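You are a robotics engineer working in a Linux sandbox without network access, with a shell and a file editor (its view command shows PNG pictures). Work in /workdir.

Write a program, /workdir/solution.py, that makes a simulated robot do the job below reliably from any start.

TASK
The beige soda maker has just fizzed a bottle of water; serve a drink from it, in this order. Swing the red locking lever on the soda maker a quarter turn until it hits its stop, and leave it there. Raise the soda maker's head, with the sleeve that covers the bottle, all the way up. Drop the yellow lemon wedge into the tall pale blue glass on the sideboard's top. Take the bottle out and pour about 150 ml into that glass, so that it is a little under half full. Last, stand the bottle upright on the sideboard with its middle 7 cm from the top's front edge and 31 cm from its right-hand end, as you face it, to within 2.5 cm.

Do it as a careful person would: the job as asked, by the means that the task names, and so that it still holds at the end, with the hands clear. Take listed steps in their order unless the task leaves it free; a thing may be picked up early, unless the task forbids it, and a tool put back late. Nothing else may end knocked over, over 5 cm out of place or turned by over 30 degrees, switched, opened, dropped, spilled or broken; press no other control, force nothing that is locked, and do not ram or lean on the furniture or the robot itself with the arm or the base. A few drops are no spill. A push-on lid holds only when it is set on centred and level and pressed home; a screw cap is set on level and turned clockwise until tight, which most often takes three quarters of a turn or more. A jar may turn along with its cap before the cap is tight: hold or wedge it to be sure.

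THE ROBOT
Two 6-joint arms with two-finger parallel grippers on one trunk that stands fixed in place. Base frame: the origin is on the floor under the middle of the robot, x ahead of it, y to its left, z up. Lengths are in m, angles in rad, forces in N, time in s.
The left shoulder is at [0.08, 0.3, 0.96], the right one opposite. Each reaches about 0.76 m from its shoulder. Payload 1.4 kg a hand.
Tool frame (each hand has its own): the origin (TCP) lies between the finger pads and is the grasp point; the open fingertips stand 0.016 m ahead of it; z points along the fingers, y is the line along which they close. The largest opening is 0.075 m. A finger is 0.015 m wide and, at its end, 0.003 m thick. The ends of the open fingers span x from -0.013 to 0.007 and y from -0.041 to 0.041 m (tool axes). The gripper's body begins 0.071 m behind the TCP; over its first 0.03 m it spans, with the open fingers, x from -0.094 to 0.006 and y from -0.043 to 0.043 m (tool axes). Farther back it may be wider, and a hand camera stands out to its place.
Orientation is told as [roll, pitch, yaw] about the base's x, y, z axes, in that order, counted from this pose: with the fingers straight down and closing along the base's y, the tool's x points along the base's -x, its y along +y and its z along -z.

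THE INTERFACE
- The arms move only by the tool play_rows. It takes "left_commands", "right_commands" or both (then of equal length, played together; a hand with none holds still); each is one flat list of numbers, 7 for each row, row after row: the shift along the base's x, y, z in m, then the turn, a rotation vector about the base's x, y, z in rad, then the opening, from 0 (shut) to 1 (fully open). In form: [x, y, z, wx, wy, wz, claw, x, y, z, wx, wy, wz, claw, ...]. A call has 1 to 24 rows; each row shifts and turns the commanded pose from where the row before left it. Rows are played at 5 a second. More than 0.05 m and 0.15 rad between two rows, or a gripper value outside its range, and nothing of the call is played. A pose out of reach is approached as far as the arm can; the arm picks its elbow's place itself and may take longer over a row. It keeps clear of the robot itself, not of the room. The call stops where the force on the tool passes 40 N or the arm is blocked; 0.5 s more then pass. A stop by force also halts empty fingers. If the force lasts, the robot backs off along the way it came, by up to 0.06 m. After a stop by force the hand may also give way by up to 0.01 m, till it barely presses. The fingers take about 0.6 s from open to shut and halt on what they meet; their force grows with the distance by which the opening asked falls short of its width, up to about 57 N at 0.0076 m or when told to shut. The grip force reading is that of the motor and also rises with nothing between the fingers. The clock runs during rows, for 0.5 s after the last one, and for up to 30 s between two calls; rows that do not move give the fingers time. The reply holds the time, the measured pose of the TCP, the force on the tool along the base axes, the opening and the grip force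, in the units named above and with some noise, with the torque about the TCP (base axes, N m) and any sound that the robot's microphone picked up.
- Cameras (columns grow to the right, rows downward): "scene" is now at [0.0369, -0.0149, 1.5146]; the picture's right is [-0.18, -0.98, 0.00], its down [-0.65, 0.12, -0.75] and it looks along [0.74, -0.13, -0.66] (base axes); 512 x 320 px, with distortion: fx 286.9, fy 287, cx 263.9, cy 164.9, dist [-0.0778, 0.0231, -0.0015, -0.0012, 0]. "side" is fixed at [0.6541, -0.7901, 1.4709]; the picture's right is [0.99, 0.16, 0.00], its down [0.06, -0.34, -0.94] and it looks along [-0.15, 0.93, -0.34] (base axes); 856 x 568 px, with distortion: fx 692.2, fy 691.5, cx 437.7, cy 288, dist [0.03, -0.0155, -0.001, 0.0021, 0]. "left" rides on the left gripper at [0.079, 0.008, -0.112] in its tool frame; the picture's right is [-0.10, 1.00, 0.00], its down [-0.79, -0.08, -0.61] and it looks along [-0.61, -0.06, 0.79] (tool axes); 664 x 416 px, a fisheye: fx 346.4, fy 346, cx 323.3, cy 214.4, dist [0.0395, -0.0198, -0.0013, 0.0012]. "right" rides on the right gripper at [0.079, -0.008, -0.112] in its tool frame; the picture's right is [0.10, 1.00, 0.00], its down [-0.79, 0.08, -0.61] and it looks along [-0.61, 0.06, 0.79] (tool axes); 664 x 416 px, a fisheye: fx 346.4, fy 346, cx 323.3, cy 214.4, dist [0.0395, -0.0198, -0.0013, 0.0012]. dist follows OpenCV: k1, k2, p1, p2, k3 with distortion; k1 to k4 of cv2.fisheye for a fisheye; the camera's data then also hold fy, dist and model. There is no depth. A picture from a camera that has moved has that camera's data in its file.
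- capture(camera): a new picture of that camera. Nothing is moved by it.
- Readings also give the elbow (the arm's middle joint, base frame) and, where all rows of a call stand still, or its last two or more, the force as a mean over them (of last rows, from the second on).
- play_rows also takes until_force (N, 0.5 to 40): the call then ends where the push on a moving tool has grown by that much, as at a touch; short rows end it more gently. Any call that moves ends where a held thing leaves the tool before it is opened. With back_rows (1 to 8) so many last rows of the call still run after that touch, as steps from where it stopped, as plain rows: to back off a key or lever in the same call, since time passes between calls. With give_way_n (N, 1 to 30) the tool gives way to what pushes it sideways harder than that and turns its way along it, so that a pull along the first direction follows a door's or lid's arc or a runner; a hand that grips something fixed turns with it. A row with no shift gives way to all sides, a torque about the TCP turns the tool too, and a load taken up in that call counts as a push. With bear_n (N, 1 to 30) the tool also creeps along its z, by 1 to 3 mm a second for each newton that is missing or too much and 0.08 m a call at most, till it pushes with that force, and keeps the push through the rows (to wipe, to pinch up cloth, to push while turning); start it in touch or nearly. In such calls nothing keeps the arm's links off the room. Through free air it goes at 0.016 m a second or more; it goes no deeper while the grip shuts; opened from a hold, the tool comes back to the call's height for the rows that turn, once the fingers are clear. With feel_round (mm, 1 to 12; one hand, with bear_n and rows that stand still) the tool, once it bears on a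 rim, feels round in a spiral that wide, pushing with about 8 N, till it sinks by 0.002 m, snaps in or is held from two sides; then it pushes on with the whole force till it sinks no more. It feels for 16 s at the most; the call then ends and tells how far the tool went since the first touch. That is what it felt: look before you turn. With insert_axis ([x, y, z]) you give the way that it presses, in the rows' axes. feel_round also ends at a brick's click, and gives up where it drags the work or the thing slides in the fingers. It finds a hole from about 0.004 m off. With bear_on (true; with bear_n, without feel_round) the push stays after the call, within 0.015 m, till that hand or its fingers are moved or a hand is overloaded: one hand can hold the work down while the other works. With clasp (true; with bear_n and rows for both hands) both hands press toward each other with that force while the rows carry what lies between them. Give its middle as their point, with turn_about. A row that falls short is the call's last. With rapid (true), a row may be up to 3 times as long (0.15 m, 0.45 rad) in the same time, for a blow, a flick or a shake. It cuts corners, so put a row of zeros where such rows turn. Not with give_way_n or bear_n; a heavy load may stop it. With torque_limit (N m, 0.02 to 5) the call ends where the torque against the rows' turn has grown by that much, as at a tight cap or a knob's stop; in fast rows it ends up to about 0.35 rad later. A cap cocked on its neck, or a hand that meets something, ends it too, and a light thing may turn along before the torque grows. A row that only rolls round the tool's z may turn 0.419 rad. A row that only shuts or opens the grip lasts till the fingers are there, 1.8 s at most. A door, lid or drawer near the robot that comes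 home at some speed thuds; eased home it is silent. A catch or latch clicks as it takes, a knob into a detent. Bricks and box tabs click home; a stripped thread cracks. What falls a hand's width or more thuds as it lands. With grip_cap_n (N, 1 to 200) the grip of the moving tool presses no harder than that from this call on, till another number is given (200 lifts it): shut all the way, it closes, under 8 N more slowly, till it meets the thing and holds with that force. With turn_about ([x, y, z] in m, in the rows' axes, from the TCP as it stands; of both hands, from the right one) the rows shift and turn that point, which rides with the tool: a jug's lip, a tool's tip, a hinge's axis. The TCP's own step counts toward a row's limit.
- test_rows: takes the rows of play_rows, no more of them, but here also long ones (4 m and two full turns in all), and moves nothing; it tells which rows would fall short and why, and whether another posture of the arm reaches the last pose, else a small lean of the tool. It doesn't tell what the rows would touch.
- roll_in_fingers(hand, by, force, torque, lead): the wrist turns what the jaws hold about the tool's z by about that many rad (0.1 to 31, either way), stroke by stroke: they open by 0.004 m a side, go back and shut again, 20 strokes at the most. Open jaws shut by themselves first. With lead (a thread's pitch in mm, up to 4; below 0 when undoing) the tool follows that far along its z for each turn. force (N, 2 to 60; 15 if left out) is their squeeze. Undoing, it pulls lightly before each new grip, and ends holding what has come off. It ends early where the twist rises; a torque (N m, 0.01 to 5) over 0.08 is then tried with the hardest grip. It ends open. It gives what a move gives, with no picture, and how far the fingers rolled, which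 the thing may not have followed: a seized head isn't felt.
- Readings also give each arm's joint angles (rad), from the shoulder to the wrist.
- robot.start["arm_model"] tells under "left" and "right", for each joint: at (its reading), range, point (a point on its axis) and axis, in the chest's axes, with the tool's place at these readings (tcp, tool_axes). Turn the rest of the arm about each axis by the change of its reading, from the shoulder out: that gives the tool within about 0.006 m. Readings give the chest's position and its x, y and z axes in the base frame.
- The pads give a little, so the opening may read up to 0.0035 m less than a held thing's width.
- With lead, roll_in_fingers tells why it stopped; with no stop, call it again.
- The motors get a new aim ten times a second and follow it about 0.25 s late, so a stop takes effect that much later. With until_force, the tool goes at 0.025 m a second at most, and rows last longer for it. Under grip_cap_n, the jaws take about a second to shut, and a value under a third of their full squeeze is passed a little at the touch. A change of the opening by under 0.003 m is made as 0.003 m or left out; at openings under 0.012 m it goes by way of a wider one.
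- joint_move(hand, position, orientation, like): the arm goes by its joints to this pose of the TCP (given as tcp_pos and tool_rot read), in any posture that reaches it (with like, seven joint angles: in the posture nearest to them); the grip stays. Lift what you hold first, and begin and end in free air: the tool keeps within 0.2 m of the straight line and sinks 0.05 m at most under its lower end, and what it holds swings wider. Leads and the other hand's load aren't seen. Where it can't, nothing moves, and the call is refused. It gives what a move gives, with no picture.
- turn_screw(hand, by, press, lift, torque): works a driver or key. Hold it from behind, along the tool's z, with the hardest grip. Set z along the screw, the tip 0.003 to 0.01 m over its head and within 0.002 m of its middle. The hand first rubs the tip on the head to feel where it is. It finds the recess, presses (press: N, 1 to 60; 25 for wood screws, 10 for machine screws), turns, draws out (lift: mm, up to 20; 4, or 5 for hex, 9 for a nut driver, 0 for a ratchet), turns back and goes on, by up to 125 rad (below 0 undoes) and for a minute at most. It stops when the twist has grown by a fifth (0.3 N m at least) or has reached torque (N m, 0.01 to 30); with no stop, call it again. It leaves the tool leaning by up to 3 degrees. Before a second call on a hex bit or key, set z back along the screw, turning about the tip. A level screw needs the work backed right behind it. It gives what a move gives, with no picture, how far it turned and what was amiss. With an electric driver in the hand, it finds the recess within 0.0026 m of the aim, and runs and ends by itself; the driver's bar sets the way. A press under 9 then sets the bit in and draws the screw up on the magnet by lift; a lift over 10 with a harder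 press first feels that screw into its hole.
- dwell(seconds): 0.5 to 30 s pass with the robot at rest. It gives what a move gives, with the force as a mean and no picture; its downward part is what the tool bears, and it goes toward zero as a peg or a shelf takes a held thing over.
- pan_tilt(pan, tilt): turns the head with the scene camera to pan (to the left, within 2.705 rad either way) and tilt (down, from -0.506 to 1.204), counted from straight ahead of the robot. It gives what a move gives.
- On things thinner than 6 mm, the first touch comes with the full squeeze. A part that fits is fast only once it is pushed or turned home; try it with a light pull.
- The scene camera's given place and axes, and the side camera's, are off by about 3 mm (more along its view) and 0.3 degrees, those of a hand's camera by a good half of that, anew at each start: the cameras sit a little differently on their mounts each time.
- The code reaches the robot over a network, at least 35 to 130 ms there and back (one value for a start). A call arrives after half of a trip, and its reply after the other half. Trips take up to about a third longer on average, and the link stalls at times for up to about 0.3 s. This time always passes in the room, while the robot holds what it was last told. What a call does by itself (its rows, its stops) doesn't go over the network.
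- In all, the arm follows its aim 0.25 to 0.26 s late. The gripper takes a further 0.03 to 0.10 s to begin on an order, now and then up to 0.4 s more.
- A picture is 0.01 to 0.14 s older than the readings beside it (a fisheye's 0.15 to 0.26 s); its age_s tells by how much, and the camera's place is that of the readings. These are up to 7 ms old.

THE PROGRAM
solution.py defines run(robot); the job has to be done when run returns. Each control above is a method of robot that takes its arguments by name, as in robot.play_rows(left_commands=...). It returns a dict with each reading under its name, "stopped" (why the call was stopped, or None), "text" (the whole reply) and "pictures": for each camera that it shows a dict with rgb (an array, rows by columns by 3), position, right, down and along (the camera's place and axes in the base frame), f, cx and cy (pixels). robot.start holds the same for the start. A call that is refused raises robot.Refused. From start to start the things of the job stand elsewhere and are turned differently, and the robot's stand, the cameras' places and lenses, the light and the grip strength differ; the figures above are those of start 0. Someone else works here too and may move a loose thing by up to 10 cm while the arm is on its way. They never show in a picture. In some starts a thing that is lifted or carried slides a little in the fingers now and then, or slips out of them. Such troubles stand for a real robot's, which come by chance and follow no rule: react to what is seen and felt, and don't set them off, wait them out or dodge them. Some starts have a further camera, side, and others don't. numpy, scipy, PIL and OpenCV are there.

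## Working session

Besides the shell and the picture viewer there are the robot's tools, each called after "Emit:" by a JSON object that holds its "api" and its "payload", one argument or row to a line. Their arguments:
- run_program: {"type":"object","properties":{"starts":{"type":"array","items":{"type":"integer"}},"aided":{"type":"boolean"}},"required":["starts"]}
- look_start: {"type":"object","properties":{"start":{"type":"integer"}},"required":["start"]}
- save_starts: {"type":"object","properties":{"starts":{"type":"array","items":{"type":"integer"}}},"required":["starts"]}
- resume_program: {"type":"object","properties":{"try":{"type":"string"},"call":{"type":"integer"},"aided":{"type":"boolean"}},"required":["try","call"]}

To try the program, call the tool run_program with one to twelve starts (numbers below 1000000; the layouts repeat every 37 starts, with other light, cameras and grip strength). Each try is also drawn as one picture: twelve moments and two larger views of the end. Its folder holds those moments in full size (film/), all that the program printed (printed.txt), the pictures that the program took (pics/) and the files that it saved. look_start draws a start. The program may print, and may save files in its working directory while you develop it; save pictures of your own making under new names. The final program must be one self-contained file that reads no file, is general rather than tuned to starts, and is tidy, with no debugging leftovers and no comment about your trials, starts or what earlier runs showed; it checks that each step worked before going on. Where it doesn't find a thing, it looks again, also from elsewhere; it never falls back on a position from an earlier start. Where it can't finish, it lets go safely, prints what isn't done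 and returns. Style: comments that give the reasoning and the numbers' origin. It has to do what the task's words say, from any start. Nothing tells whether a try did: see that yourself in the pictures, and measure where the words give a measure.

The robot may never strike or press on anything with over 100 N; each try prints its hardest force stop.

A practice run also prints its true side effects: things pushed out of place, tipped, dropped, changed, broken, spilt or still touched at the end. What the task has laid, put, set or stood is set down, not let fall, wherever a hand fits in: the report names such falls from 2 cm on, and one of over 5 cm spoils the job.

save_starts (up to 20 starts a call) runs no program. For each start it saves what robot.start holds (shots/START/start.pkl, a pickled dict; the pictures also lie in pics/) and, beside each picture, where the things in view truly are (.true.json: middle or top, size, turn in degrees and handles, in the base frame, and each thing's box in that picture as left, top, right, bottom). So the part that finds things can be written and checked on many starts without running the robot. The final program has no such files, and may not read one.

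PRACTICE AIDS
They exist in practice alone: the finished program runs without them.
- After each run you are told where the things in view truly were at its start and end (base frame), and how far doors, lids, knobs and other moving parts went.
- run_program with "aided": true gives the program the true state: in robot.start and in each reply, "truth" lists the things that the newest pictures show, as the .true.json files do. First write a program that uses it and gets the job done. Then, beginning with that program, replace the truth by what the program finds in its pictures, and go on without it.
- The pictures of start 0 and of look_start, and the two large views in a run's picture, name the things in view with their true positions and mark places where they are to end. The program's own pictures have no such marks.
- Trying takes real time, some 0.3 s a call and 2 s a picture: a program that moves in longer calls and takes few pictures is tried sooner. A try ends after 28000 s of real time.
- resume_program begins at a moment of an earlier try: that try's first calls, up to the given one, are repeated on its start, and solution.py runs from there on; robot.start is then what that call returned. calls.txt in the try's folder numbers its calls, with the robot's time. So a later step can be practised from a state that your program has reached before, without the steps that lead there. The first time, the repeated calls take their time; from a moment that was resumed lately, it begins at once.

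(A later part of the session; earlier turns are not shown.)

View /workdir/v/a.png

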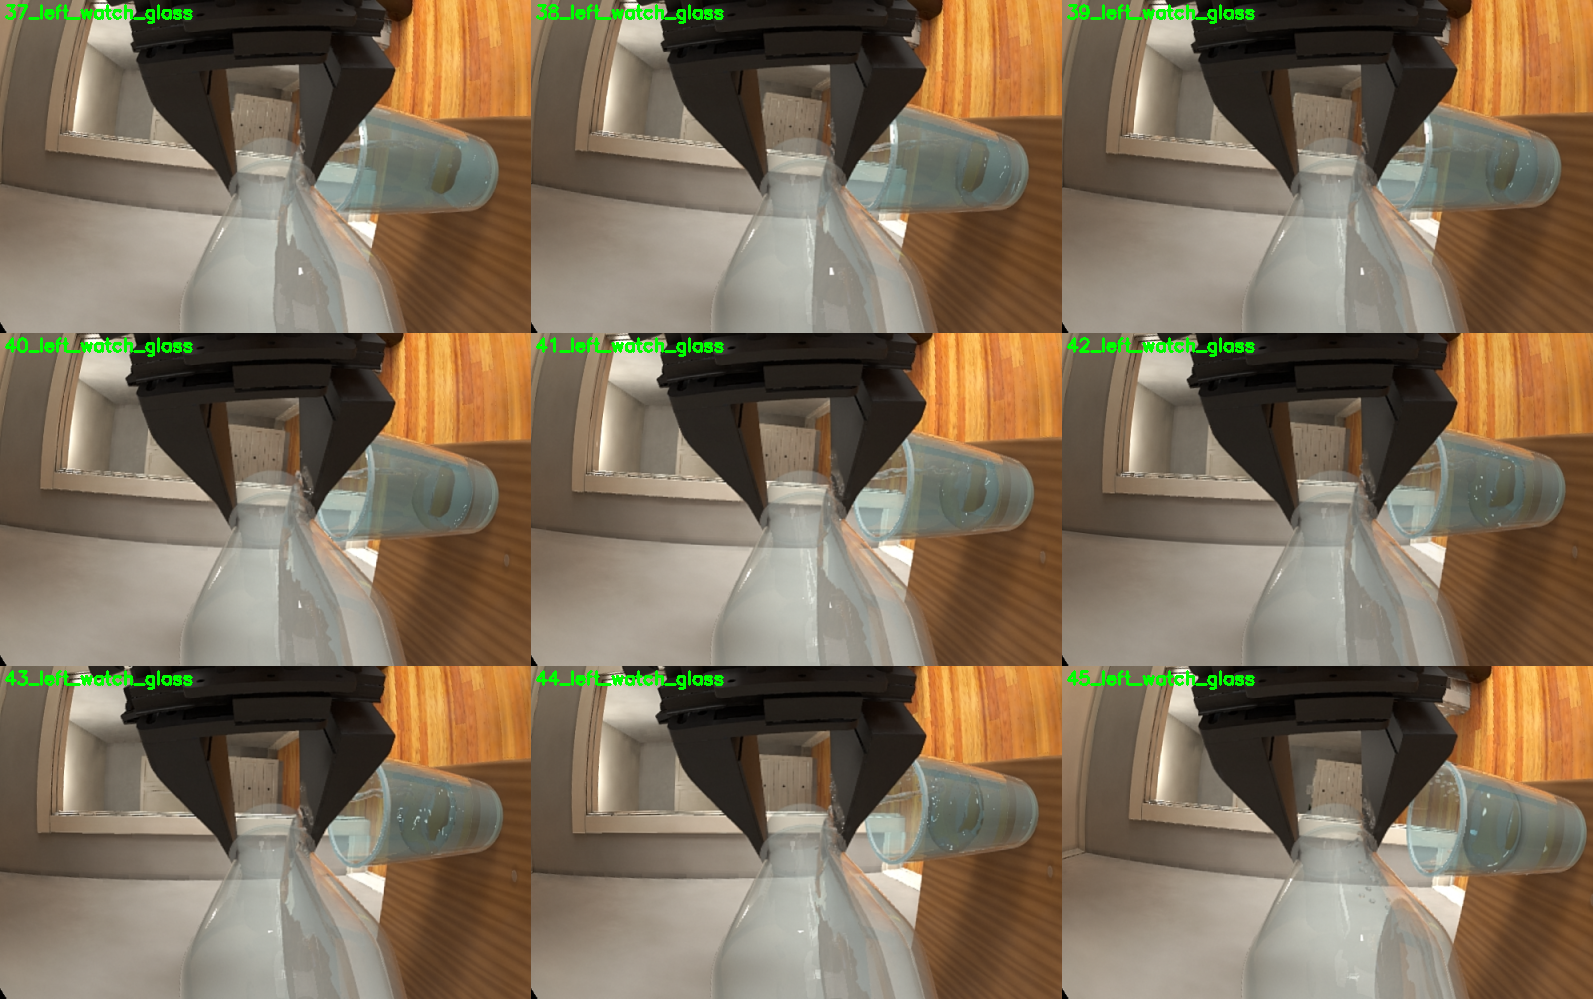

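```bash
cd /workdir && cat src/20_vision.py; cat dev/harness.py; ls dev | head -150 | tr '\n' ' '
```

```text
# ---------------------------------------------------------------- pictures

class View:
    """A picture with its camera. hidden marks pixels that show the robot itself."""

    def __init__(self, camera):
        self.rgb, self.f = camera["rgb"], camera["f"]
        self.eye = np.asarray(camera["position"], float)
        self.axes = np.array([camera["right"], camera["down"], camera["along"]], float)
        self.focal = np.array([self.f, camera.get("fy", self.f)])
        self.centre = np.array([camera["cx"], camera["cy"]])
        self.fisheye = camera.get("model") == "fisheye"
        self.k = np.r_[camera.get("dist", []), np.zeros(5)]
        self.height, self.width = self.rgb.shape[:2]
        self.hidden = np.zeros((self.height, self.width), np.uint8)
        # Logarithms make the light's strength and cast drop out of all differences.
        # The channels are brightness, red against blue, and green against the two.
        r, g, b = np.moveaxis(np.log(self.rgb.astype(np.float32) + 12), 2, 0)
        self.tones = cv2.GaussianBlur(np.dstack([(r + g + b) / 3, 2 * (r - b), 2 * g - r - b]), (0, 0), 0.7)
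        self._edges = None

    def _bend(self, a, b):
        k1, k2, p1, p2, k3 = self.k[:5]
        rr = a * a + b * b
        return (1 + rr * (k1 + rr * (k2 + rr * k3)), 2 * p1 * a * b + p2 * (rr + 2 * a * a),
                p1 * (rr + 2 * b * b) + 2 * p2 * a * b)

    def _swell(self, angle):
        return np.polyval([*self.k[3::-1], 1], angle * angle)

    def pixel(self, P):
        x, y, z = np.moveaxis((np.asarray(P) - self.eye) @ self.axes.T, -1, 0)
        if self.fisheye:
            r = np.hypot(x, y) + 1e-12
            angle = np.minimum(np.arctan2(r, z), 1.6)
            u, v = np.array([x, y]) / r * angle * self._swell(angle)
        else:
            z = np.maximum(z, 0.4 * np.hypot(x, y) + 1e-6)  # the lens model holds only near the picture
            scale, du, dv = self._bend(x / z, y / z)
            u, v = x / z * scale + du, y / z * scale + dv
        return np.stack([u, v], -1) * self.focal + self.centre

    def ray(self, pixels):
        u, v = np.moveaxis((np.asarray(pixels, float) - self.centre) / self.focal, -1, 0)
        if self.fisheye:
            angle = r = np.hypot(u, v) + 1e-12
            for _ in range(10):
                angle = r / self._swell(angle)
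            d = [u / r * np.sin(angle), v / r * np.sin(angle), np.cos(angle)]
        else:
            a, b = u, v
            for _ in range(20):
                scale, du, dv = self._bend(a, b)
                a, b = (u - du) / scale, (v - dv) / scale
            d = [a, b, np.ones_like(a)]
        return unit(np.stack(d, -1) @ self.axes)

    def on_level(self, pixels, z):
        d = self.ray(pixels)
        return self.eye + d * (z - self.eye[2]) / d[..., 2:]

    def correct(self, shift, twist):
        """Move the camera to where it was found to be."""
        self.eye, self.axes = self.eye + shift, self.axes @ twist.T

    def sample(self, pixels, image=None):
        q = np.asarray(pixels, np.float32)
        return cv2.remap(self.tones if image is None else image, q[..., 0], q[..., 1], cv2.INTER_LINEAR,
                         borderMode=cv2.BORDER_REPLICATE)

    def shows(self, pixels, margin=3):
        u, v = np.moveaxis(np.round(pixels).astype(int), -1, 0)
        inside = (u >= margin) & (u < self.width - margin) & (v >= margin) & (v < self.height - margin)
        return inside & (self.hidden[np.clip(v, 0, self.height - 1), np.clip(u, 0, self.width - 1)] == 0)

    def rim(self, solid):
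        """Indices of the corners on a convex solid's outline."""
        d = solid - self.eye
        w = unit(unit(d).mean(0))
        u = unit(np.cross(w, [0.01, 0.02, 1.0]))
        flat = np.stack([d @ u, d @ np.cross(w, u)], 1) / np.maximum(d @ w, 1e-3)[:, None]
        return ConvexHull(flat, qhull_options="QJ").vertices

    def cover(self, solid, grow=0):
        """Mask of the pixels that a convex solid covers."""
        corners = solid[self.rim(solid)]
        loop = np.linspace(corners, np.roll(corners, -1, 0), 8, endpoint=False, axis=1).reshape(-1, 3)
        mask = np.zeros_like(self.hidden)
        cv2.fillPoly(mask, [np.round(self.pixel(loop)).astype(np.int32)], 1)
        return cv2.dilate(mask, np.ones((2 * grow + 1,) * 2, np.uint8))

    def edges(self):
        """Twelve maps, one per direction, of how clear an edge across that direction is (0 to 1)."""
        if self._edges is None:
            soft = cv2.GaussianBlur(self.tones, (0, 0), 0.8)
            gx, gy = cv2.Sobel(soft, -1, 1, 0) / 8, cv2.Sobel(soft, -1, 0, 1) / 8
            size = [np.linalg.norm(gx * np.float32(np.cos(t)) + gy * np.float32(np.sin(t)), axis=2)
                    for t in np.arange(12) * np.pi / 12]
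            lead = [np.maximum(size[k] - 1.5 * size[k - 6], 0) * (self.hidden == 0) for k in range(12)]
            self._edges = np.array([cv2.GaussianBlur(e / (e + 0.03), (0, 0), 1.2) for e in lead])
        return self._edges

    def blobs(self, mask, least):
        """The pixels (u, v) of each patch of the mask, largest first."""
        count, labels, stats, _ = cv2.connectedComponentsWithStats((mask & (self.hidden == 0)).astype(np.uint8))
        order = sorted((k for k in range(1, count) if stats[k, 4] >= least), key=lambda k: -stats[k, 4])
        return [np.argwhere(labels == k)[:, ::-1] for k in order]


# ---------------------------------------------------------------- fitting shapes to a picture's edges
# A shape is a function from a few numbers (place, turn, ...) to named convex solids. Those whose
# name begins with "clear" hide nothing.

def rounded_box(a, b, z, corner=0.0, edge=0.0):
    """Corners of a box over the ranges a, b, z; corner rounds its upright edges, edge its level ones."""
    steps = [(edge - edge * np.cos(t), edge - edge * np.sin(t)) for t in (deg([0, 45, 90]) if edge else [0])]
    middles = [(a[1] - corner, b[1] - corner), (a[0] + corner, b[1] - corner),
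               (a[0] + corner, b[0] + corner), (a[1] - corner, b[0] + corner)]
    return np.array([[ma + (corner - inset) * np.cos(t), mb + (corner - inset) * np.sin(t), level]
                     for rise, inset in steps for level in (z[0] + rise, z[1] - rise)
                     for k, (ma, mb) in enumerate(middles)
                     for t in deg(90 * k + np.linspace(0, 90, 5 if corner else 1))])


def lathe(*profile):
    """Corners of a round solid from (radius, height) pairs."""
    t = np.arange(32) * np.pi / 16
    return np.concatenate([np.stack([r * np.cos(t), r * np.sin(t), z + 0 * t], 1) for r, z in profile])


def behind(solid, eye, P):
    """Which points the solid hides from the eye. It counts 1.5 mm smaller, so as not to hide its own skin."""
    planes = ConvexHull(solid).equations
    near, far = (Q @ planes[:, :3].T + planes[:, 3] + 0.0015 for Q in (eye, P))
    t = near / (near - far + 1e-12)
    enters, leaves = np.where((near > 0) & (far < 0), t, 0).max(1), np.where((near < 0) & (far > 0), t, 1).min(1)
    return (enters < leaves) & ~((near > 0) & (far > 0)).any(1)


class Outline:
    """Points along the visible outlines of solids, which can be followed as the solids move."""

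    def __init__(self, view, solids, spacing):
        self.view, rows, first = view, [], 0
        for k, solid in enumerate(solids.values()):
            i = view.rim(solid)
            j, d = np.roll(i, -1), solid - view.eye
            length = np.linalg.norm(unit(d[j]) - unit(d[i]), axis=1) * view.f
            ends = np.r_[0, np.cumsum(length)]
            s = np.arange(spacing / 2, ends[-1], spacing)
            e = np.searchsorted(ends, s) - 1
            t, far = (s - ends[e]) / length[e], np.linalg.norm(d, axis=1)
            t = t * far[i[e]] / (t * far[i[e]] + (1 - t) * far[j[e]])
            rows.append([i[e] + first, j[e] + first, t, np.full(len(t), k)])
            first += len(solid)
        self.i, self.j, self.t, part = (np.concatenate(column) for column in zip(*rows))
        P = self.points(solids)
        keep = view.shows(view.pixel(P)) & ((P - view.eye) @ view.axes[2] > 0.02)
        for k, (name, solid) in enumerate(solids.items()):
            if not name.startswith("clear"):
                others = keep & (part != k)
                keep[others] = ~behind(solid, view.eye, P[others])
        self.i, self.j, self.t = self.i[keep], self.j[keep], self.t[keep]
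        self.names = np.array(list(solids))[part[keep]]
        self.pixels = view.pixel(P[keep])
        self.tangents = unit(view.pixel(self.points(solids, 1e-3)) - self.pixels)
        self.normals = self.tangents @ [[0, 1], [-1, 0]]
        self.kinds = np.round(np.arctan2(self.normals[:, 1], self.normals[:, 0]) * 12 / np.pi).astype(int) % 12

    def points(self, solids, further=0.0):
        V = np.concatenate(list(solids.values()))
        return V[self.i] + (self.t[:, None] + further) * (V[self.j] - V[self.i])

    def slopes(self, shape, x, spread):
        """The points' pixels at x, and how far they move for one spread of each number."""
        at = [self.view.pixel(self.points(shape(x + 0.01 * dx))) for dx in np.vstack([0 * spread, np.diag(spread)])]
        return at[0], 100 * (np.stack(at[1:], 2) - at[0][..., None])

    def steps(self, reach):
        """Along each point's normal: the offsets of the picture's edges, and their clearness (0 to 1)."""
        s = np.arange(-reach - 1, reach + 1.01, 0.5)
        across = self.pixels[:, None] + s[:, None] * self.normals[:, None]
        tones = np.mean([self.view.sample(across + a * self.tangents[:, None]) for a in (-1.5, 0, 1.5)], 0)
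        g = np.linalg.norm(tones[:, 2:] - tones[:, :-2], axis=2)
        a, b, c = g[:, :-2], g[:, 1:-1], g[:, 2:]
        offsets = s[2:-2] + 0.25 * np.clip((c - a) / np.maximum(2 * b - a - c, 1e-6), -1, 1)
        return offsets, np.where((b >= a) & (b > c), b * b / (b * b + 0.04 ** 2), 0)


class Fit:
    """The numbers x found, how well each outline point lies on an edge (0 to 1), and x's uncertainty."""

    def __init__(self, x, hits=np.zeros(0), names=np.zeros(0, str), error=None):
        self.x, self.hits, self.names, self.error = x, hits, names, error
        self.score = float(hits.mean()) if len(hits) else 0.0

    def part(self, name):
        hits = self.hits[np.char.startswith(self.names, name)]
        return float(hits.mean()) if len(hits) >= 4 else 0.0


def settle(view, shape, x, guess, spread, widths=(3.0, 1.8, 1.1), spacing=3.0):
    """Pull the outline onto the edges near it, in ever narrower bands (px); guess +- spread is the prior."""
    for width in widths:
        line = Outline(view, shape(x), spacing)
        if len(line.pixels) < 10:
            return Fit(x)
        A = np.einsum("ij,ijk->ik", line.normals, line.slopes(shape, x, spread)[1])
        offsets, clearness = line.steps(int(3 * width) + 2)
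        z = np.zeros(len(x))
        for _ in range(6):
            pull = clearness * np.exp(-0.5 * ((offsets - (A @ z)[:, None]) / width) ** 2)
            total = pull.sum(1)
            # Neighbouring points err alike, so four of them count as one.
            weight = total / (total + 0.25) / (4 * width ** 2)
            H = A.T @ (A * weight[:, None]) + np.eye(len(x))
            z = np.linalg.solve(H, A.T @ (weight * (pull * offsets).sum(1) / (total + 1e-9)) + (guess - x) / spread)
        x = x + z * spread
    return Fit(x, pull.max(1), line.names, np.sqrt(np.diag(np.linalg.inv(H))) * spread)


def seek(view, shape, guesses, spread, reach, tries=4):
    """Slide the outline of each guess over the picture by up to reach px, and settle it from the best places.

    The first guess is the likeliest, and the middle of the prior."""
    line = Outline(view, shape(guesses[0]), 7.0)
    if len(line.pixels) < 8:
        return Fit(guesses[0])
    pad = reach + 40
    maps = np.pad(view.edges(), ((0, 0), (pad, pad), (pad, pad)))
    places = []
    for x in guesses:
        q = view.pixel(line.points(shape(x)))
        cells = np.clip(np.round(q).astype(int), -39, [view.width + 38, view.height + 38]) + pad
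        match = sum(maps[k, v - reach:v + reach + 1:2, u - reach:u + reach + 1:2]
                    for k, (u, v) in zip(line.kinds, cells))
        for v, u in np.argwhere((match == maximum_filter(match, 5)) & (match > 0.8 * match.max())):
            places.append((match[v, u], x, q + [2 * u - reach, 2 * v - reach]))
    tried, fits = [], [Fit(guesses[0])]
    for _, x, q in sorted(places, key=lambda place: -place[0]):
        if len(tried) < tries and all(np.abs(q - other).mean() > 2.5 for other in tried):
            tried.append(q)
            for _ in range(2):
                pixels, A = line.slopes(shape, x, spread)
                A, miss = A.reshape(-1, len(x)) / 6, (q - pixels).ravel() / 6
                x = x + spread * np.linalg.solve(A.T @ A + np.eye(len(x)), A.T @ miss + (guesses[0] - x) / spread)
            fits.append(settle(view, shape, x, guesses[0], spread))
    return max(fits, key=lambda fit: fit.score)


def as_seen(solids, eye, x):
    """The solids as they appear if the camera is off by the shift x[:3] and the turn x[3:6]."""
    R = turn(x[3:6])
    return {name: eye + (solid - eye - x[:3]) @ R for name, solid in solids.items()}


def camera_error(view, solids, shift, twist):
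    """Fit how far the camera is off, which may be by about that shift and turn.

    Sliding the outline stands in for two of the turns. The third turn and the shifts are tried in ever finer steps."""
    spread, best = np.repeat([shift, twist], 3), Fit(np.zeros(6))
    steps = np.array([np.r_[shift * np.array(s[:3]), twist * s[3] * view.axes[2]]
                      for s in itertools.product((0, -1, 1), repeat=4)])
    for share in (1.3, 0.45):
        reach = int(2 * share * view.f * twist) + 8
        fit = seek(view, lambda x: as_seen(solids, view.eye, x), best.x + share * steps, spread, reach)
        best = max(best, fit, key=lambda fit: fit.score)
    return best


def slight_error(view, solids, guess=np.zeros(6)):
    """Fit how far the camera is off, where that is known to some 0.003 m and 0.7 degrees."""
    return seek(view, lambda x: as_seen(solids, view.eye, x), guess[None], np.repeat([0.003, 0.012], 3), 16, 2)



# ================================================================ development harness
import sys, time, pickle, traceback, copy
sys.path.insert(0, '/workdir/dev')
from rec import Rec
_run = run
REC = None
def _mm(v): return np.round(np.asarray(v) * 1000).astype(int)
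def _truth():
    T = REC.T; out = []
    if 'soda maker catch' in T: out.append(f"lever {T['soda maker catch']['now']:.0f} pivot {_mm(T['soda maker catch']['pivot'][:2])}")
    if 'soda maker head' in T: out.append(f"lift {135 - 1000 * T['soda maker head']['now']:.0f}")
    for n in ('lemon wedge', 'tall glass', 'soda bottle'):
        if n in T: out.append(f"{n.split()[-1]} {_mm(T[n]['centre'])}")
    return ' '.join(out)
def _describe(r):
    p, Rm = r.poses[0]; z = Rm[:, 2]; st = stance_of(r.arm.side, [r.poses[0]])[0]
    return (f"{r.arm.side[0]} c{r.cost:.2f} room {r.room*1000:.0f} spare {r.spare*1000:.0f} p {_mm(p)} az {np.degrees(azimuth(z)):.0f} pitch {np.degrees(np.arcsin(z[2])):.0f} wyaw {np.degrees(st[4]):.0f} roll {np.degrees(st[5]):.0f} gap {r.gap:.3f} "
            + ' '.join(f"{k}={np.round(getattr(r, k), 3)}" for k in ('margin', 'width', 'hand') if hasattr(r, k)) + (f' F {np.linalg.norm(r.pushes, axis=1).round(1)}' if hasattr(r, 'pushes') else '') + (f" end {np.degrees(r.angles[-1]):.0f}" if hasattr(r, 'angles') else ''))
_depth = [0]
def _wrap_plan(name):
    f = globals()[name]
    def g(*a, **k):
        _depth[0] += 1
        try: r = f(*a, **k)
        finally: _depth[0] -= 1
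        if not _depth[0]: REC.say(' ', name, _describe(r) if r else 'NONE')
        return r
    globals()[name] = g
for _n in [n for n in list(globals()) if n.startswith('plan_')]: _wrap_plan(_n)
def _wrap(owner, name, show=None, tag=False):
    f = getattr(owner, name, None) if owner else globals().get(name)
    if f is None: return
    def g(*a, **k):
        old = REC.tag
        if tag: REC.tag = name
        try: r = f(*a, **k)
        finally: REC.tag = old
        if show:
            s = show(r, *a)
            if s: REC.say('   ', name, s)
        return r
    setattr(owner, name, g) if owner else globals().__setitem__(name, g)
def _fit(r, *a): return f"score {r.score:.2f} n {len(r.hits)} shift {_mm(r.x[:3])} turn {np.degrees(r.x[3:6]).round(1)}" + (f" value {r.x[6]:.4f} +- {r.error[6]:.4f} part {r.part('flag'):.2f} {r.part('head'):.2f} | {_truth()}" if len(r.x) > 6 and r.error is not None else '')
_wrap(None, 'camera_error', _fit); _wrap(None, 'fit_moving', _fit)
_learn = Arm.learn
def learn(arm, view, x):
    p = arm.pose()[0]; _learn(arm, view, x)
    REC.say('      learn', arm.side[0], f"cap {REC.n} moved {_mm(arm.pose()[0] - p)} total {_mm(arm.pose()[0] - arm.read()[0])} {np.degrees(turn_of(arm.pose()[1] @ arm.read()[1].T)).round(1)} at {_mm(arm.pose()[0])}")
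Arm.learn = learn
_wrap(Arm, 'trim', lambda r, arm, *a: f"miss {_mm(arm.miss()[0])} {np.degrees(arm.miss()[1]).round(1)} lead {_mm(arm.lead[0])}")
_wrap(Arm, 'set_gap', lambda r, arm, gap, *a: f"{gap:.3f} -> {arm.gap():.4f} F {arm.value('grasp_force')} miss {_mm(arm.miss()[0])}")
_wrap(None, 'touch_down', lambda r, arm, pose, *a: f"at {_mm(r[0] - pose[0])} miss {_mm(arm.miss()[0])}")
_wrap(None, 'find_lemon', lambda r, *a: f"{r and (_mm(r.origin), round(np.degrees(r.yaw)))} true {REC.T.get('lemon wedge') and (_mm(REC.T['lemon wedge']['centre']), REC.T['lemon wedge'].get('yaw'))}")
_wrap(None, 'find_glass', lambda r, *a: f"{None if r is None else _mm(r)} true {REC.T.get('tall glass') and _mm(REC.T['tall glass']['centre'])}")
_wrap(None, 'find_near', lambda r, *a: f"{None if r is None else _mm(r)} | {_truth()}")
_wrap(None, 'bottle_holds', lambda r, *a: f"{r}")
_wrap(None, 'tilt_to', lambda r, work, plan, tilt, *a: f"{np.degrees(tilt):.1f} miss {_mm(plan.arm.miss()[0])} {np.degrees(plan.arm.miss()[1]).round(1)} bottle {REC.T.get('soda bottle', {}).get('tilt', '')}")
_wrap(None, 'watch_glass', lambda r, *a: f"{r and round(r)} cap {REC.n}", True)
_wrap(Workplace, 'locate_glass', lambda r, w: f"floor change {np.subtract(*np.percentile(w.glass_floor - _floor.pop(), [85, 15])) if _floor else 0:.2f}" + (_floor.append(w.glass_floor) or ''))
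_floor = []
_wrap(Workplace, 'locate_maker', lambda r, w: f"{_mm(w.maker.place(PIVOT))} {np.degrees(w.maker.yaw):.1f} | {_truth()}")
for _n in ('fix', 'measure', 'fix_by_glass', 'look_for'): _wrap(Workplace, _n, None, True)
for _n in ('sight_lemon',): _wrap(None, _n, None, True)
exec(open('/workdir/dev/extra.py').read())
def _logged(attempt):
    def at(w):
        REC.say('BEGIN', attempt.__name__); WORK[:] = [w]
        try: attempt(w)
        except Trouble as e: REC.say('TROUBLE', attempt.__name__, e, '|', _truth()); SEQ.append(f"{attempt.__name__}!({e})"); raise
        REC.say('END', attempt.__name__, '|', _truth()); SEQ.append(f"{attempt.__name__[:5]}{REC.last['time_s']:.0f}")
        if attempt.__name__ in ('swing_lever', 'squeeze_head') and 'soda maker catch' in REC.T: SEQ[-1] += f"<{REC.T['soda maker catch']['now']:.0f}>"
    return at
STEPS[:] = [s._replace(attempt=_logged(globals()[s.attempt.__name__])) for s in STEPS[:globals().get('LAST', 9)]]
WORK = []
SEQ = []
def run(robot):
    global REC
    REC = Rec(robot)
    REC.say('START', _truth())
    try: _run(REC)
    except Exception: REC.say(traceback.format_exc()); SEQ.append(traceback.format_exc()[-200:])
    w = WORK and WORK[0]
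    if w and w.poured and w.bottle is not None:
        left = bottle_holds(w.picture(), w.bottle)
        SEQ.append(f"| seen {w.poured:.0f} ml, bottle {w.fill + w.poured:.0f} -> {left and round(left)}")
        g = REC.T.get('goal of soda bottle')
        if g: SEQ.append(f"goal err {_mm(w.top.place(GOAL) - g['centre'])[:2]}")
    REC.say('FINISH', _truth())
    print(' '.join(SEQ), f"w{time.time() - REC.t0:.0f}")
_wrap(None, 'sight_grip', lambda r, w, arm: f"mouth {_mm(w.grip.mouth - MOUTH)} swivel {np.degrees(GRIP_PITCH - np.arcsin(w.grip.axes[2, 2])):.1f} gap {arm.gap():.4f} tilt {REC.T.get('soda bottle', {}).get('tilt', '')}", True)
__pycache__ all.sh calib.py crop.py devlib.py e1.py e_both.py exp_common.py extra.py extra_resume.py extra_stat.py fake.py fake_patch.py fill_data.py fill_test.py fit.py fric.py g_data.py g_show.py g_t2.py g_t3.py g_t4.py g_t5.py g_test.py gl_data.py gl_test.py gl_test2.py goal.py harness.py kin.py lag.py layouts.pkl lev.py lev2.py lev3.py lev4.py lev5.py lever_search.py lg.sh lib.py mklay.py model.py moves.py offs.py ov.py raw.py rec.py refit.py rw.py shape.json shape1.json show.py sub.py t1.py t2.py t_dls.py t_fb.py t_fill.py t_filter.py t_filter2.py t_filter3.py t_front.py t_g0.py t_gl422.py t_headlever.py t_held.py t_held2.py t_held3.py t_inglass.py t_lean.py t_lever.py t_lever2.py t_meas.py t_mount.py t_mount2.py t_mount3.py t_pick.py t_play.py t_read.py t_scene.py t_short.py t_sq.py t_survey.py t_top.py t_top2.py t_top3.py t_turn.py t_w0.py t_w1.py t_w2.py t_wide.py t_wide2.py t_wplan.py truth.py 
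```

```bash
cd /workdir && cat dev/rec.py dev/t_w0.py dev/t_w1.py dev/t_w2.py; ls runs | wc -l; ls runs/*/cap*watch_glass* | wc -l; ls runs/*/cap*watch_glass* | cut -d/ -f2 | sort | uniq -c | awk '{print $2}' | cut -d_ -f1 | uniq -c | tr '\n' ' '; nproc
```

```text
# development only: logs calls and keeps pictures with the truth
import pickle,time,sys,glob,os
import numpy as np
np.set_printoptions(precision=4,suppress=True,linewidth=200)
def key(r): return (round(r.get('time_s',0),1),tuple(r['left_tcp_pos']),tuple(r['right_tcp_pos']))
class Rec:
    def __init__(s,robot):
        s._r=robot;s.t0=time.time();s.start=robot.start;s.Refused=robot.Refused;s.n=0;s.calls=0;s.f=open('log.txt','w');s.last=dict(robot.start);s.tag=''
        s.T={};s.take(robot.start.get('truth',[]));s.raw=open('raw.txt','w');s.snap=None;s.states=open('states.pkl','wb')
    def take(s,L):
        for t in L:
            if t.get('centre',[0,0,0])[2]<1.45: s.T[t['name']]=t
    def say(s,*a): print(f"[{s.calls} {s.last.get('time_s',0):.0f}s w{time.time()-s.t0:.0f}]",*a,file=s.f,flush=True)
    def restored(s):
        if 'left_tcp_pos' not in s.start: return None
        k=key(s.start);out=None
        for f in sorted(glob.glob('/workdir/runs/*/states.pkl')):
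            with open(f,'rb') as h:
                try:
                    while 1:
                        kk,st=pickle.load(h)
                        if -0.1<k[0]-kk[0]<1.5 and np.abs(np.array(kk[1:])-k[1:]).max()<0.0012: out=st
                except Exception: pass
        return out
    def __getattr__(s,name):
        f=getattr(s._r,name)
        def call(**kw):
            r=f(**kw);s.calls+=1;s.last.update(r)
            s.take(r.get('truth',[]))
            if s.snap and 'left_tcp_pos' in r: pickle.dump((key(r),s.snap()),s.states);s.states.flush()
            print(s.calls,name,{k:(len(v)//7 if k.endswith('commands') else v) for k,v in kw.items()},r['text'].replace('\n',' | '),file=s.raw,flush=True)
            extra=[l for l in r['text'].split('\n') if not l.startswith(('left_','right_','chest','head','time_s','left joints','right joints','stops so far','taken'))]
            if extra and name!='test_rows': s.say('   !!',extra)
            if name=='capture':
                c=kw['camera'];s.n+=1
                pickle.dump({'cam':r['pictures'][c],'read':{k:v for k,v in s.last.items() if k not in('pictures','truth')},'T':dict(s.T),'name':c,'tag':s.tag,'call':s.calls},open(f'cap{s.n:02d}_{c}_{s.tag}.pkl','wb'))
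            return r
        return call
import sys,glob,pickle
sys.path[:0]=['/workdir','/workdir/dev']
from lib import *
from mont import *
ims=[];L=[]
for f in sorted(glob.glob('/workdir/runs/04[24]*/cap*sight_lemon*'))[1::3]:
    c=pickle.load(open(f,'rb'));v=View(c['cam']);b=v.blobs(is_yellow(v),100)
    if not b: continue
    u,w=b[0].mean(0).astype(int)
    im=np.pad(v.rgb[:,:,::-1],((70,70),(70,70),(0,0)))[w:w+140,u:u+140][::-1,::-1]
    ims.append(cv2.resize(np.ascontiguousarray(im),None,fx=1.8,fy=1.8,interpolation=cv2.INTER_CUBIC));L.append(f.split('/')[-2][2:])
print(c['T']['lemon wedge'])
mont(ims[:18],6,'/workdir/v/a.png',1,L)
import sys;sys.path[:0]=['/workdir/dev']
from fake import *
fw=S.find_way
def find_way(arm,start,goal,gap,blocks):
    r=fw(arm,start,goal,gap,blocks)
    if r is None:
        a,b=S.stance_of(arm.side,[start,goal]);P=S.poses_of(arm.side,np.linspace(a,b,9))
        print('NONE',arm.side,a.round(2),b.round(2),'spare',(arm.spare(P)*1000).round(),'gaps',(S.clearance(arm.side,P,arm.balls(gap),blocks)*1000).round(),'Q',S.joints_for(arm.side,P[-1:])[0].round(2),flush=True)
    return r
S.find_way=find_way
src=open('t_wplan.py').read().replace('range(37)','[5,9,26,27,35,25]')
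sys.argv=['x','4'];exec(src)
import sys;sys.path[:0]=['/workdir/dev']
from fake import *
fm=S.face_maker;bp=S.best_plan
def face_maker(w,arm,near,gap):
    out=[]
    def b(*a,**k):
        r=bp(*a,**k);out.append(r);return r
    S.best_plan=b
    try: fm(w,arm,near,gap)
    finally: S.best_plan=bp
    r=out[0];col=w.maker.place([0.05,0,0])
    with open('/tmp/fm.txt','a') as f: print('NONE' if r is None else f"{r.cost:.2f} askance {np.degrees(S.wrap(S.azimuth(r.poses[0][1][:,2])-S.azimuth(col-r.poses[0][0]))):.0f} dist {np.linalg.norm(r.poses[0][0]-near)*1000:.0f} spare {r.spare*1000:.0f}",near.round(2),file=f)
S.face_maker=face_maker
open('/tmp/fm.txt','w')
src=open('t_wplan.py').read().replace('range(37)','[8,10,12,21,25,34,33,19,28,26,7,20]')
sys.argv=['x','4'];exec(src)
129
1001
      6 036       5 039       6 042       8 044       4 045      11 050      10 052      12 053 2
```

```bash
cd /workdir && cat src/30_arm.py src/90_run.py
```

```text
# ---------------------------------------------------------------- one arm

# The joints act like springs with dry friction. Both were measured against the robot's readings.
STIFFNESS = np.array([80.0, 80.0, 80.0, 16.0, 10.0, 10.0])       # N m per rad
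FRICTION = np.array([6.0, 12.5, 7.0, 6.5, 4.5, 4.5]) / 1000      # rad by which a joint stops short
PLAY = 0.003                                                     # of the first, this much doesn't show in its reading
STILL = [0.0] * 6
HAND_CAMERA_ERROR = np.repeat([0.0015, deg(0.17)], 3)            # as the robot's description gives it


def span_table(extra):
    """Spans as read, and as they truly are less the extra by which the bent arm is longer than it reads.

    The extra stems from the elbow's angle, which does ever less as the arm gets straight. The table ends
    where the true span grows no more. The curve was fitted to pictures taken while stretching."""
    bend = np.linspace(3.1, 0.15, 200)
    slope = REACH / 2 * np.sin(bend / 2)
    true = REACH * np.cos((bend - extra * slope / (slope ** 2 + 0.0124 ** 2)) / 2)
    end = np.argmax(np.diff(true, append=0) < 0) + 1
    return REACH * np.cos(bend[:end] / 2), true[:end] - extra


class Arm:
    """Moves one hand. Poses are true ones: the motors' readings, put right by what the camera found."""

    def __init__(self, robot, readings, side):
        self.robot, self.readings, self.side = robot, readings, side
        self.error = np.zeros(6)                         # from the stance as read to the true one
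        self.spans = span_table(0.0)
        self.opening = min(1.0, self.gap() / FULL_GAP)
        self.holds = None                                # the name of what the hand carries
        self.load = np.zeros((0, 4))                     # balls that fill it
        self.push = np.zeros(3)                          # the force that the hand is meant to exert
        self.push_at = np.zeros(3)                       # where it acts, in the tool frame
        self.heard = ""
        self.camera = Fit(np.zeros(6))                   # how far the camera is off on its mount
        self.start_afresh()
        self.in_tool_frame(robot.start["pictures"][side])

    def start_afresh(self):
        """After a stop, the robot goes on from where the hand is."""
        self.slack = np.zeros(6)                         # the way each joint last went, -1 to 1
        self.told = self.raw()                           # the pose that the robot last was told
        self.goal = self.told                            # the pose that it is meant to read
        self.lead = (np.zeros(3), np.eye(3))             # what trim() found it has to be told on top
        if self.holds != "bottle":
            self.push = np.zeros(3)

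    def value(self, name):
        return self.readings[f"{self.side}_{name}"]

    def gap(self):
        return float(self.value("finger_gap"))

    def raw(self):
        R = Rotation.from_euler("xyz", self.value("tool_rot")).as_matrix() @ FINGERS_DOWN
        return np.array(self.value("tcp_pos"), float), R

    def read(self):
        (p, R), play = self.raw(), about(2, SIDE[self.side] * PLAY * self.slack[0])
        return mount(self.side) + play @ (p - mount(self.side)), play @ R

    def unerring(self, pose):
        """The true stance at a pose as read, but for the error."""
        stances = stance_of(self.side, [pose])
        return stretched(stances, np.interp(span_of(stances), *self.spans))

    def true(self, pose):
        return poses_of(self.side, self.unerring(pose) + self.error)[0]

    def pose(self):
        return self.true(self.read())

    def meant(self):
        return self.true(self.goal)

    def as_read(self, poses):
        stances = stance_of(self.side, poses) - self.error
        return poses_of(self.side, stretched(stances, np.interp(span_of(stances), *self.spans[::-1])))

    def spare(self, poses):
        """The reach that is left at each pose."""
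        span = span_of(stance_of(self.side, poses) - self.error)
        return np.minimum(self.spans[1][-1] - span, joints_for(self.side, self.as_read(poses))[1])

    def balls(self, gap):
        return np.vstack([hand_balls(self.side, round(gap, 3)), self.load])

    def hide_in(self, view):
        """Mask this arm in a picture from another camera; 0.015 m more covers the readings' error."""
        p, R = self.pose()
        links, balls = links_at(self.side, joints_for(self.side, [(p, R)])[0])[2][0], self.balls(self.gap())
        for centre, radius in zip(np.vstack([links, p + balls[:, :3] @ R.T]), np.r_[LINK_RADII, balls[:, 3]]):
            depth = (centre - view.eye) @ view.axes[2]
            if depth > 0.1:
                u, v = view.pixel(centre)
                cv2.circle(view.hidden, (int(u), int(v)), int((radius + 0.015) * view.f / depth), 1, -1)

    def rows_for(self, q):
        """Rows that bring the joints to q, against their friction and with the push."""
        P, R, _ = links_at(self.side, q + np.vstack([np.zeros(6), 1e-4 * np.eye(6)]))
        spot = P + R @ self.push_at
        torque = (spot[1:] - spot[0]) @ self.push / 1e-4
        q = q + FRICTION * self.slack + torque / STIFFNESS
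        (p,), (R,), _ = links_at(self.side, q)
        rows = []
        for p, R in between(self.told, (p + self.lead[0], self.lead[1] @ R), 0.048, 0.145):
            rows.append([*(p - self.told[0]), *turn_of(R @ self.told[1].T)])
            self.told = (p, R)
        return rows

    def rows_through(self, poses, speed, push=None):
        """Rows through the poses at that speed (m/s), while the push changes to the one given."""
        step, angle = speed / 5, min(0.13, speed * 1.2)
        fine = along([self.goal] + self.as_read(poses), min(step / 5, 0.002), angle / 5)
        # Near full stretch the true hand strays from its readings unless the elbow goes slowly.
        bend = np.maximum(joints_for(self.side, fine)[0][:, 2] - FOREARM_KINK, 0.25)
        shares = [max(np.linalg.norm(b[0] - a[0]) / step, np.linalg.norm(turn_of(b[1] @ a[1].T)) / angle, elbow / 0.11)
                  for a, b, elbow in zip(fine, fine[1:], np.abs(np.diff(np.log(bend))))]
        cost = np.cumsum([0] + shares)
        push = self.push if push is None else np.asarray(push, float)
        count = max(1, int(np.ceil(max(cost[-1], np.linalg.norm(push - self.push) / 4))))  # 4 N fill a row
        picks = [np.abs(cost - c).argmin() for c in np.linspace(0, cost[-1], count + 1)[:-1]] + [-1]
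        Q, rows = joints_for(self.side, [fine[k] for k in picks])[0], []
        for before, q, self.push in zip(Q, Q[1:], np.linspace(self.push, push, count + 1)[1:]):
            self.slack = np.clip(self.slack + (q - before) / 0.0015, -1, 1)
            rows += self.rows_for(q)
        self.goal = fine[-1]
        return rows

    def play(self, rows, **options):
        """Play rows of (shift, turn), and collect what was heard."""
        for first in range(0, len(rows), 24):
            flat = [float(v) for row in rows[first:first + 24] for v in (*row, self.opening)]
            reply = self.robot.play_rows(**{f"{self.side}_commands": flat}, **options)
            self.readings.update(reply)
            self.heard += "".join(line for line in reply["text"].splitlines() if line.startswith("heard"))
            short = max(map(float, re.findall(r"short by ([\d.]+) m", reply["text"])), default=0)
            if reply["stopped"] or short > 0.006:
                self.start_afresh()
                raise Trouble(f"the {self.side} hand was stopped: {reply['stopped'] or 'out of reach'}")

    def follow(self, poses, speed=0.1, rest=0, push=None):
        self.play(self.rows_through(poses, speed, push) + [STILL] * rest)

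    def hop(self):
        """Go to the pose last worked out by a joint move, which a sagging load can't stop as it stops rows."""
        p, R = self.told
        angles = Rotation.from_matrix(R @ FINGERS_DOWN).as_euler("xyz")
        try:
            self.readings.update(self.robot.joint_move(hand=self.side, position=p.tolist(), orientation=angles.tolist(),
                                                       like=list(self.value("joint angles"))))
        except self.robot.Refused as refusal:
            raise Trouble(f"the {self.side} arm can't go there: {refusal}") from None
        if self.readings["stopped"]:
            raise Trouble(f"the {self.side} hand was stopped with its load: {self.readings['stopped']}")

    def carry(self, poses, push=None):
        """Go through the poses with a load, in hops so short that it neither sloshes nor swings wide."""
        for pose in along([self.meant()] + poses, 0.08, 0.45)[1:]:
            self.rows_through([pose], 0.1, push)
            self.hop()

    def miss(self):
        """Shift and turn from where the hand reads to where it is meant to."""
        p, R = self.read()
        return self.goal[0] - p, turn_of(self.goal[1] @ R.T)

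    def trim(self, within=0.0015, times=3):
        """In free air, make up what the hand still misses its goal by."""
        for _ in range(times):
            d, w = self.miss()
            if np.linalg.norm(d) < within and np.linalg.norm(w) < 12 * within:
                return
            q, now = joints_for(self.side, [self.goal, self.read()])[0]
            self.slack = np.where(np.abs(q - now) > 0.002, np.sign(q - now), self.slack)
            share = min(0.85, 0.02 / np.linalg.norm(d))
            if self.holds != "bottle" and np.linalg.norm(self.lead[0] + share * d) > 0.011:  # friction takes 0.008 m
                raise Trouble(f"something holds the {self.side} hand back")
            self.lead = (self.lead[0] + share * d, turn(share * w) @ self.lead[1])
            rows = self.rows_for(q)
            self.hop() if self.holds == "bottle" else self.play(rows)

    def set_gap(self, gap, **options):
        self.opening = float(np.clip(gap / FULL_GAP, 0, 1))
        self.play([STILL] * 3, **options)

    def has_lost_it(self):
        """Fingers that shut on nothing read under 0.003 m, and the thinnest thing held is 0.012 m wide."""
        return self.holds is not None and self.gap() < 0.007

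    def let_go(self, gap):
        self.holds, self.load = None, self.load[:0]
        self.set_gap(gap, grip_cap_n=200)

    def in_tool_frame(self, picture):
        """The view from this hand, its fingers masked. The open fingers' clearest outline tells how the camera sits."""
        view, (p, R) = View(picture), self.raw()
        view.correct((view.eye - p) @ R - view.eye, R.T)
        if self.gap() > 0.05:
            corners = FINGER_OUTLINE + [0, self.gap() / 2, 0]
            edges = {f"clear edge {k} {sign}": np.linspace(*corners[k:k + 2], 3) * [1, sign, 1]
                     for k in range(len(corners) - 1) for sign in (1, -1)}
            fit = settle(view, lambda x: as_seen(edges, view.eye, x), self.camera.x, np.zeros(6), HAND_CAMERA_ERROR,
                         (5, 3, 1.8, 1.1))
            if fit.score > max(self.camera.score, 0.8):
                self.camera = fit
        view.correct(self.camera.x[:3], turn(self.camera.x[3:]))
        body = rounded_box((-0.094, 0.008), (-0.043, 0.043), (-0.16, -0.066))
        for solid in (finger_points(self.gap(), 1), finger_points(self.gap(), -1), body):
            view.hidden |= view.cover(solid, 6)
        return view

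    def look(self):
        """A picture from this hand, which has to be at rest."""
        reply = self.robot.capture(camera=self.side)
        self.readings.update(reply)
        view, (p, R) = self.in_tool_frame(reply["pictures"][self.side]), self.pose()
        view.correct(p + R @ view.eye - view.eye, R)
        return view

    def learn(self, view, x):
        """Take over that the camera of this view was off by the shift x[:3] and the turn x[3:6]."""
        (p, R), twist = self.pose(), turn(x[3:6])
        true = view.eye + x[:3] + twist @ (p - view.eye), twist @ R
        found, read = stance_of(self.side, [true, self.read()])[:, None]
        if span_of(read)[0] < REACH - 0.025:
            self.spans = span_table((span_of(found) - span_of(read))[0])
        self.error = (found - self.unerring(self.read()))[0]
        view.correct(x[:3], twist)

    @contextlib.contextmanager
    def on_trial(self):
        """What is learnt within is given up again if trouble follows."""
        known = self.error, self.spans
        try:
            yield
        except Trouble:
            self.error, self.spans = known
            raise


# ---------------------------------------------------------------- choosing how to move

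def backed(pose, by, rise=0.0):
    """The pose drawn back along the fingers, but at no less than that slope."""
    return pose[0] - by * np.minimum(pose[1][:, 2], [1, 1, -rise]), pose[1]


class Plan:
    """One way of doing a move: a hand, its opening, its poses, and a cost for being awkward."""

    def __init__(self, arm, gap, poses, cost=0.0, **details):
        self.arm, self.gap, self.poses, self.cost = arm, gap, poses, cost
        self.rise = 0.0  # the least slope at which the hand comes down to its first pose
        self.__dict__.update(details)

    def backed(self, by, k=0):
        return backed(self.poses[k], by, self.rise)

    def gaps(self, blocks, poses=None):
        return clearance(self.arm.side, poses or self.poses, self.arm.balls(self.gap), blocks)

    def way_in(self, blocks, k=0):
        """The clearance on the way to a pose. It counts for less far from it, where the hand goes less exactly."""
        by = np.array([0, 0.015, 0.03, 0.06, 0.1])
        return (self.gaps(blocks, [self.backed(d, k) for d in by]) / np.minimum(1 + by / 0.04, 2)).min()


def best_plan(plans, room, wanted=0.005, least_spare=0.007):
    """The cheapest plan that is in reach and touches nothing, or None.

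    room(plan) is its least clearance. A plan costs the more the less of that, and of spare reach, it has."""
    for arm in {plan.arm for plan in plans}:
        own = [plan for plan in plans if plan.arm is arm]
        spare = arm.spare([pose for plan in own for pose in plan.poses])
        for plan, plan.spare in zip(own, np.minimum.reduceat(spare, np.cumsum([0] + [len(p.poses) for p in own[:-1]]))):
            plan.cost += np.exp(-max(plan.spare, 0) / 0.012)
    best = None
    for plan in sorted((plan for plan in plans if plan.spare > least_spare), key=lambda plan: plan.cost):
        if best and plan.cost >= best.cost - 0.01:
            break
        plan.room = room(plan)
        plan.cost += np.exp(-max(plan.room, 0) / wanted)
        if plan.room > 0 and (not best or plan.cost < best.cost):
            best = plan
    return best


def find_way(arm, start, goal, gap, blocks, risk):
    """Poses from start to goal, or None. Where the direct way isn't clear, the arm draws in or rises for it.

    risk(places) is what it costs to take the hand's load over those places."""
    a, b = stance_of(arm.side, [start, goal])
    plans = []
    for inward, up, share in itertools.product((0, 0.03, 0.06, 0.1, 0.15, 0.22), (0, 0.04, 0.09, 0.16), (0.5, 0.25, 0)):
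        if inward or up or share == 0.5:
            vias = [a + (b - a) * t + [0, -inward, up, 0, 0, 0] for t in (share, 1 - share)]
            stances = np.concatenate([[a]] + [np.linspace(c, d, 9)[1:] for c, d in zip([a] + vias, vias + [b])])
            poses = poses_of(arm.side, stances)
            places = np.array([p for p, _ in poses])
            gone = np.r_[0, np.cumsum(np.linalg.norm(np.diff(places, axis=0), axis=1))]
            plans.append(Plan(arm, gap, poses, 0.8 * gone[-1] + risk(places), gone=gone))

    def room(plan):
        # The ends are given, however tight they are, so that clearance counts for less near them.
        gaps, from_end = plan.gaps(blocks), np.minimum(plan.gone, plan.gone[-1] - plan.gone)
        lack = np.maximum(0.03 - np.where(plan.gone < plan.gone[-1] / 2, gaps[0], gaps[-1]), 0)
        return (gaps + lack * np.maximum(1 - from_end / 0.08, 0)).min() - 0.008

    best = best_plan(plans, room, 0.015, min(0.004, arm.spare([start])[0] - 0.002))
    return best and best.poses[1:]


def thinned(start, poses, step=0.075, angle=0.42):
    """Few of these poses, the last among them, yet so many that they lie within a hop of each other."""
    kept = [start]
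    for pose, after in zip(poses, poses[1:]):
        if len(between(kept[-1], after, step, angle)) > 1:
            kept.append(pose)
    return kept[1:] + poses[-1:]




# ---------------------------------------------------------------- the job

Step = collections.namedtuple("Step", "name is_done attempt goes vital", defaults=[True])
STEPS = [Step("swing the lever to its stop", lambda work: work.maker.lever == QUARTER or work.maker.lift >= LOOSE,
              swing_lever, 10),
         Step("loosen the maker's head", lambda work: work.maker.lift >= LOOSE, squeeze_head, 7),
         Step("raise the maker's head", lambda work: work.maker.lift == HEAD_TRAVEL, lift_head, 4),
         Step("leave the lever at its stop", lambda work: work.maker.lever == QUARTER, swing_lever, 2, vital=False),
         Step("drop the lemon wedge into the glass", lambda work: work.lemon_served, serve_lemon, 7),
         Step("pour the drink", is_poured, pour_drink, 8),
         Step("stand the bottle in its place", is_in_place, put_bottle_in_place, 5)]


def steps_left(work):
    return [step for step in STEPS if work.maker is None or not step.is_done(work)]


def work_through(work):
    """Always go at the first step that isn't done. Only one that the others don't depend on may be given up."""
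    goes, reason = collections.Counter(), "it didn't work"
    while steps := [step for step in steps_left(work) if step.vital or goes[step] < step.goes]:
        step, work.plan = steps[0], None
        if goes[step] == step.goes:
            raise Trouble(reason)
        goes[step] += 1
        try:
            step.attempt(work)
            work.failed = []
        except Hopeless:
            raise
        except Trouble as trouble:
            reason = str(trouble)
            work.failed += [work.plan] if work.plan else []
            with contextlib.suppress(Trouble):  # the next go, with what is known so far, may still work
                work.back_off()
                work.look_round()
            if work.bottle is not None and not work.bottle_is_inside():
                work.locate_bottle()  # if it stands nowhere, it is no use going on


def clear_hands(work):
    """Set down what a hand still holds, and take both hands away."""
    work.failed = []
    with contextlib.suppress(Trouble):
        if work.holder("wedge"):
            lay_lemon_down(work, work.pick)
        if arm := work.holder("bottle"):
            plan = plan_stand(work, arm, work.top.place(GOAL)) or plan_stand_aside(work, arm, for_other=False)
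            if plan:
                stand_bottle(work, plan)
    with contextlib.suppress(Trouble):
        work.park(*work.arms)


def run(robot):
    work = Workplace(robot)
    try:
        work.survey()
        work_through(work)
    except Trouble as trouble:
        print(f"Given up, because {trouble}.")
    clear_hands(work)
    for step in steps_left(work):
        print(f"Not done: {step.name}.")
```

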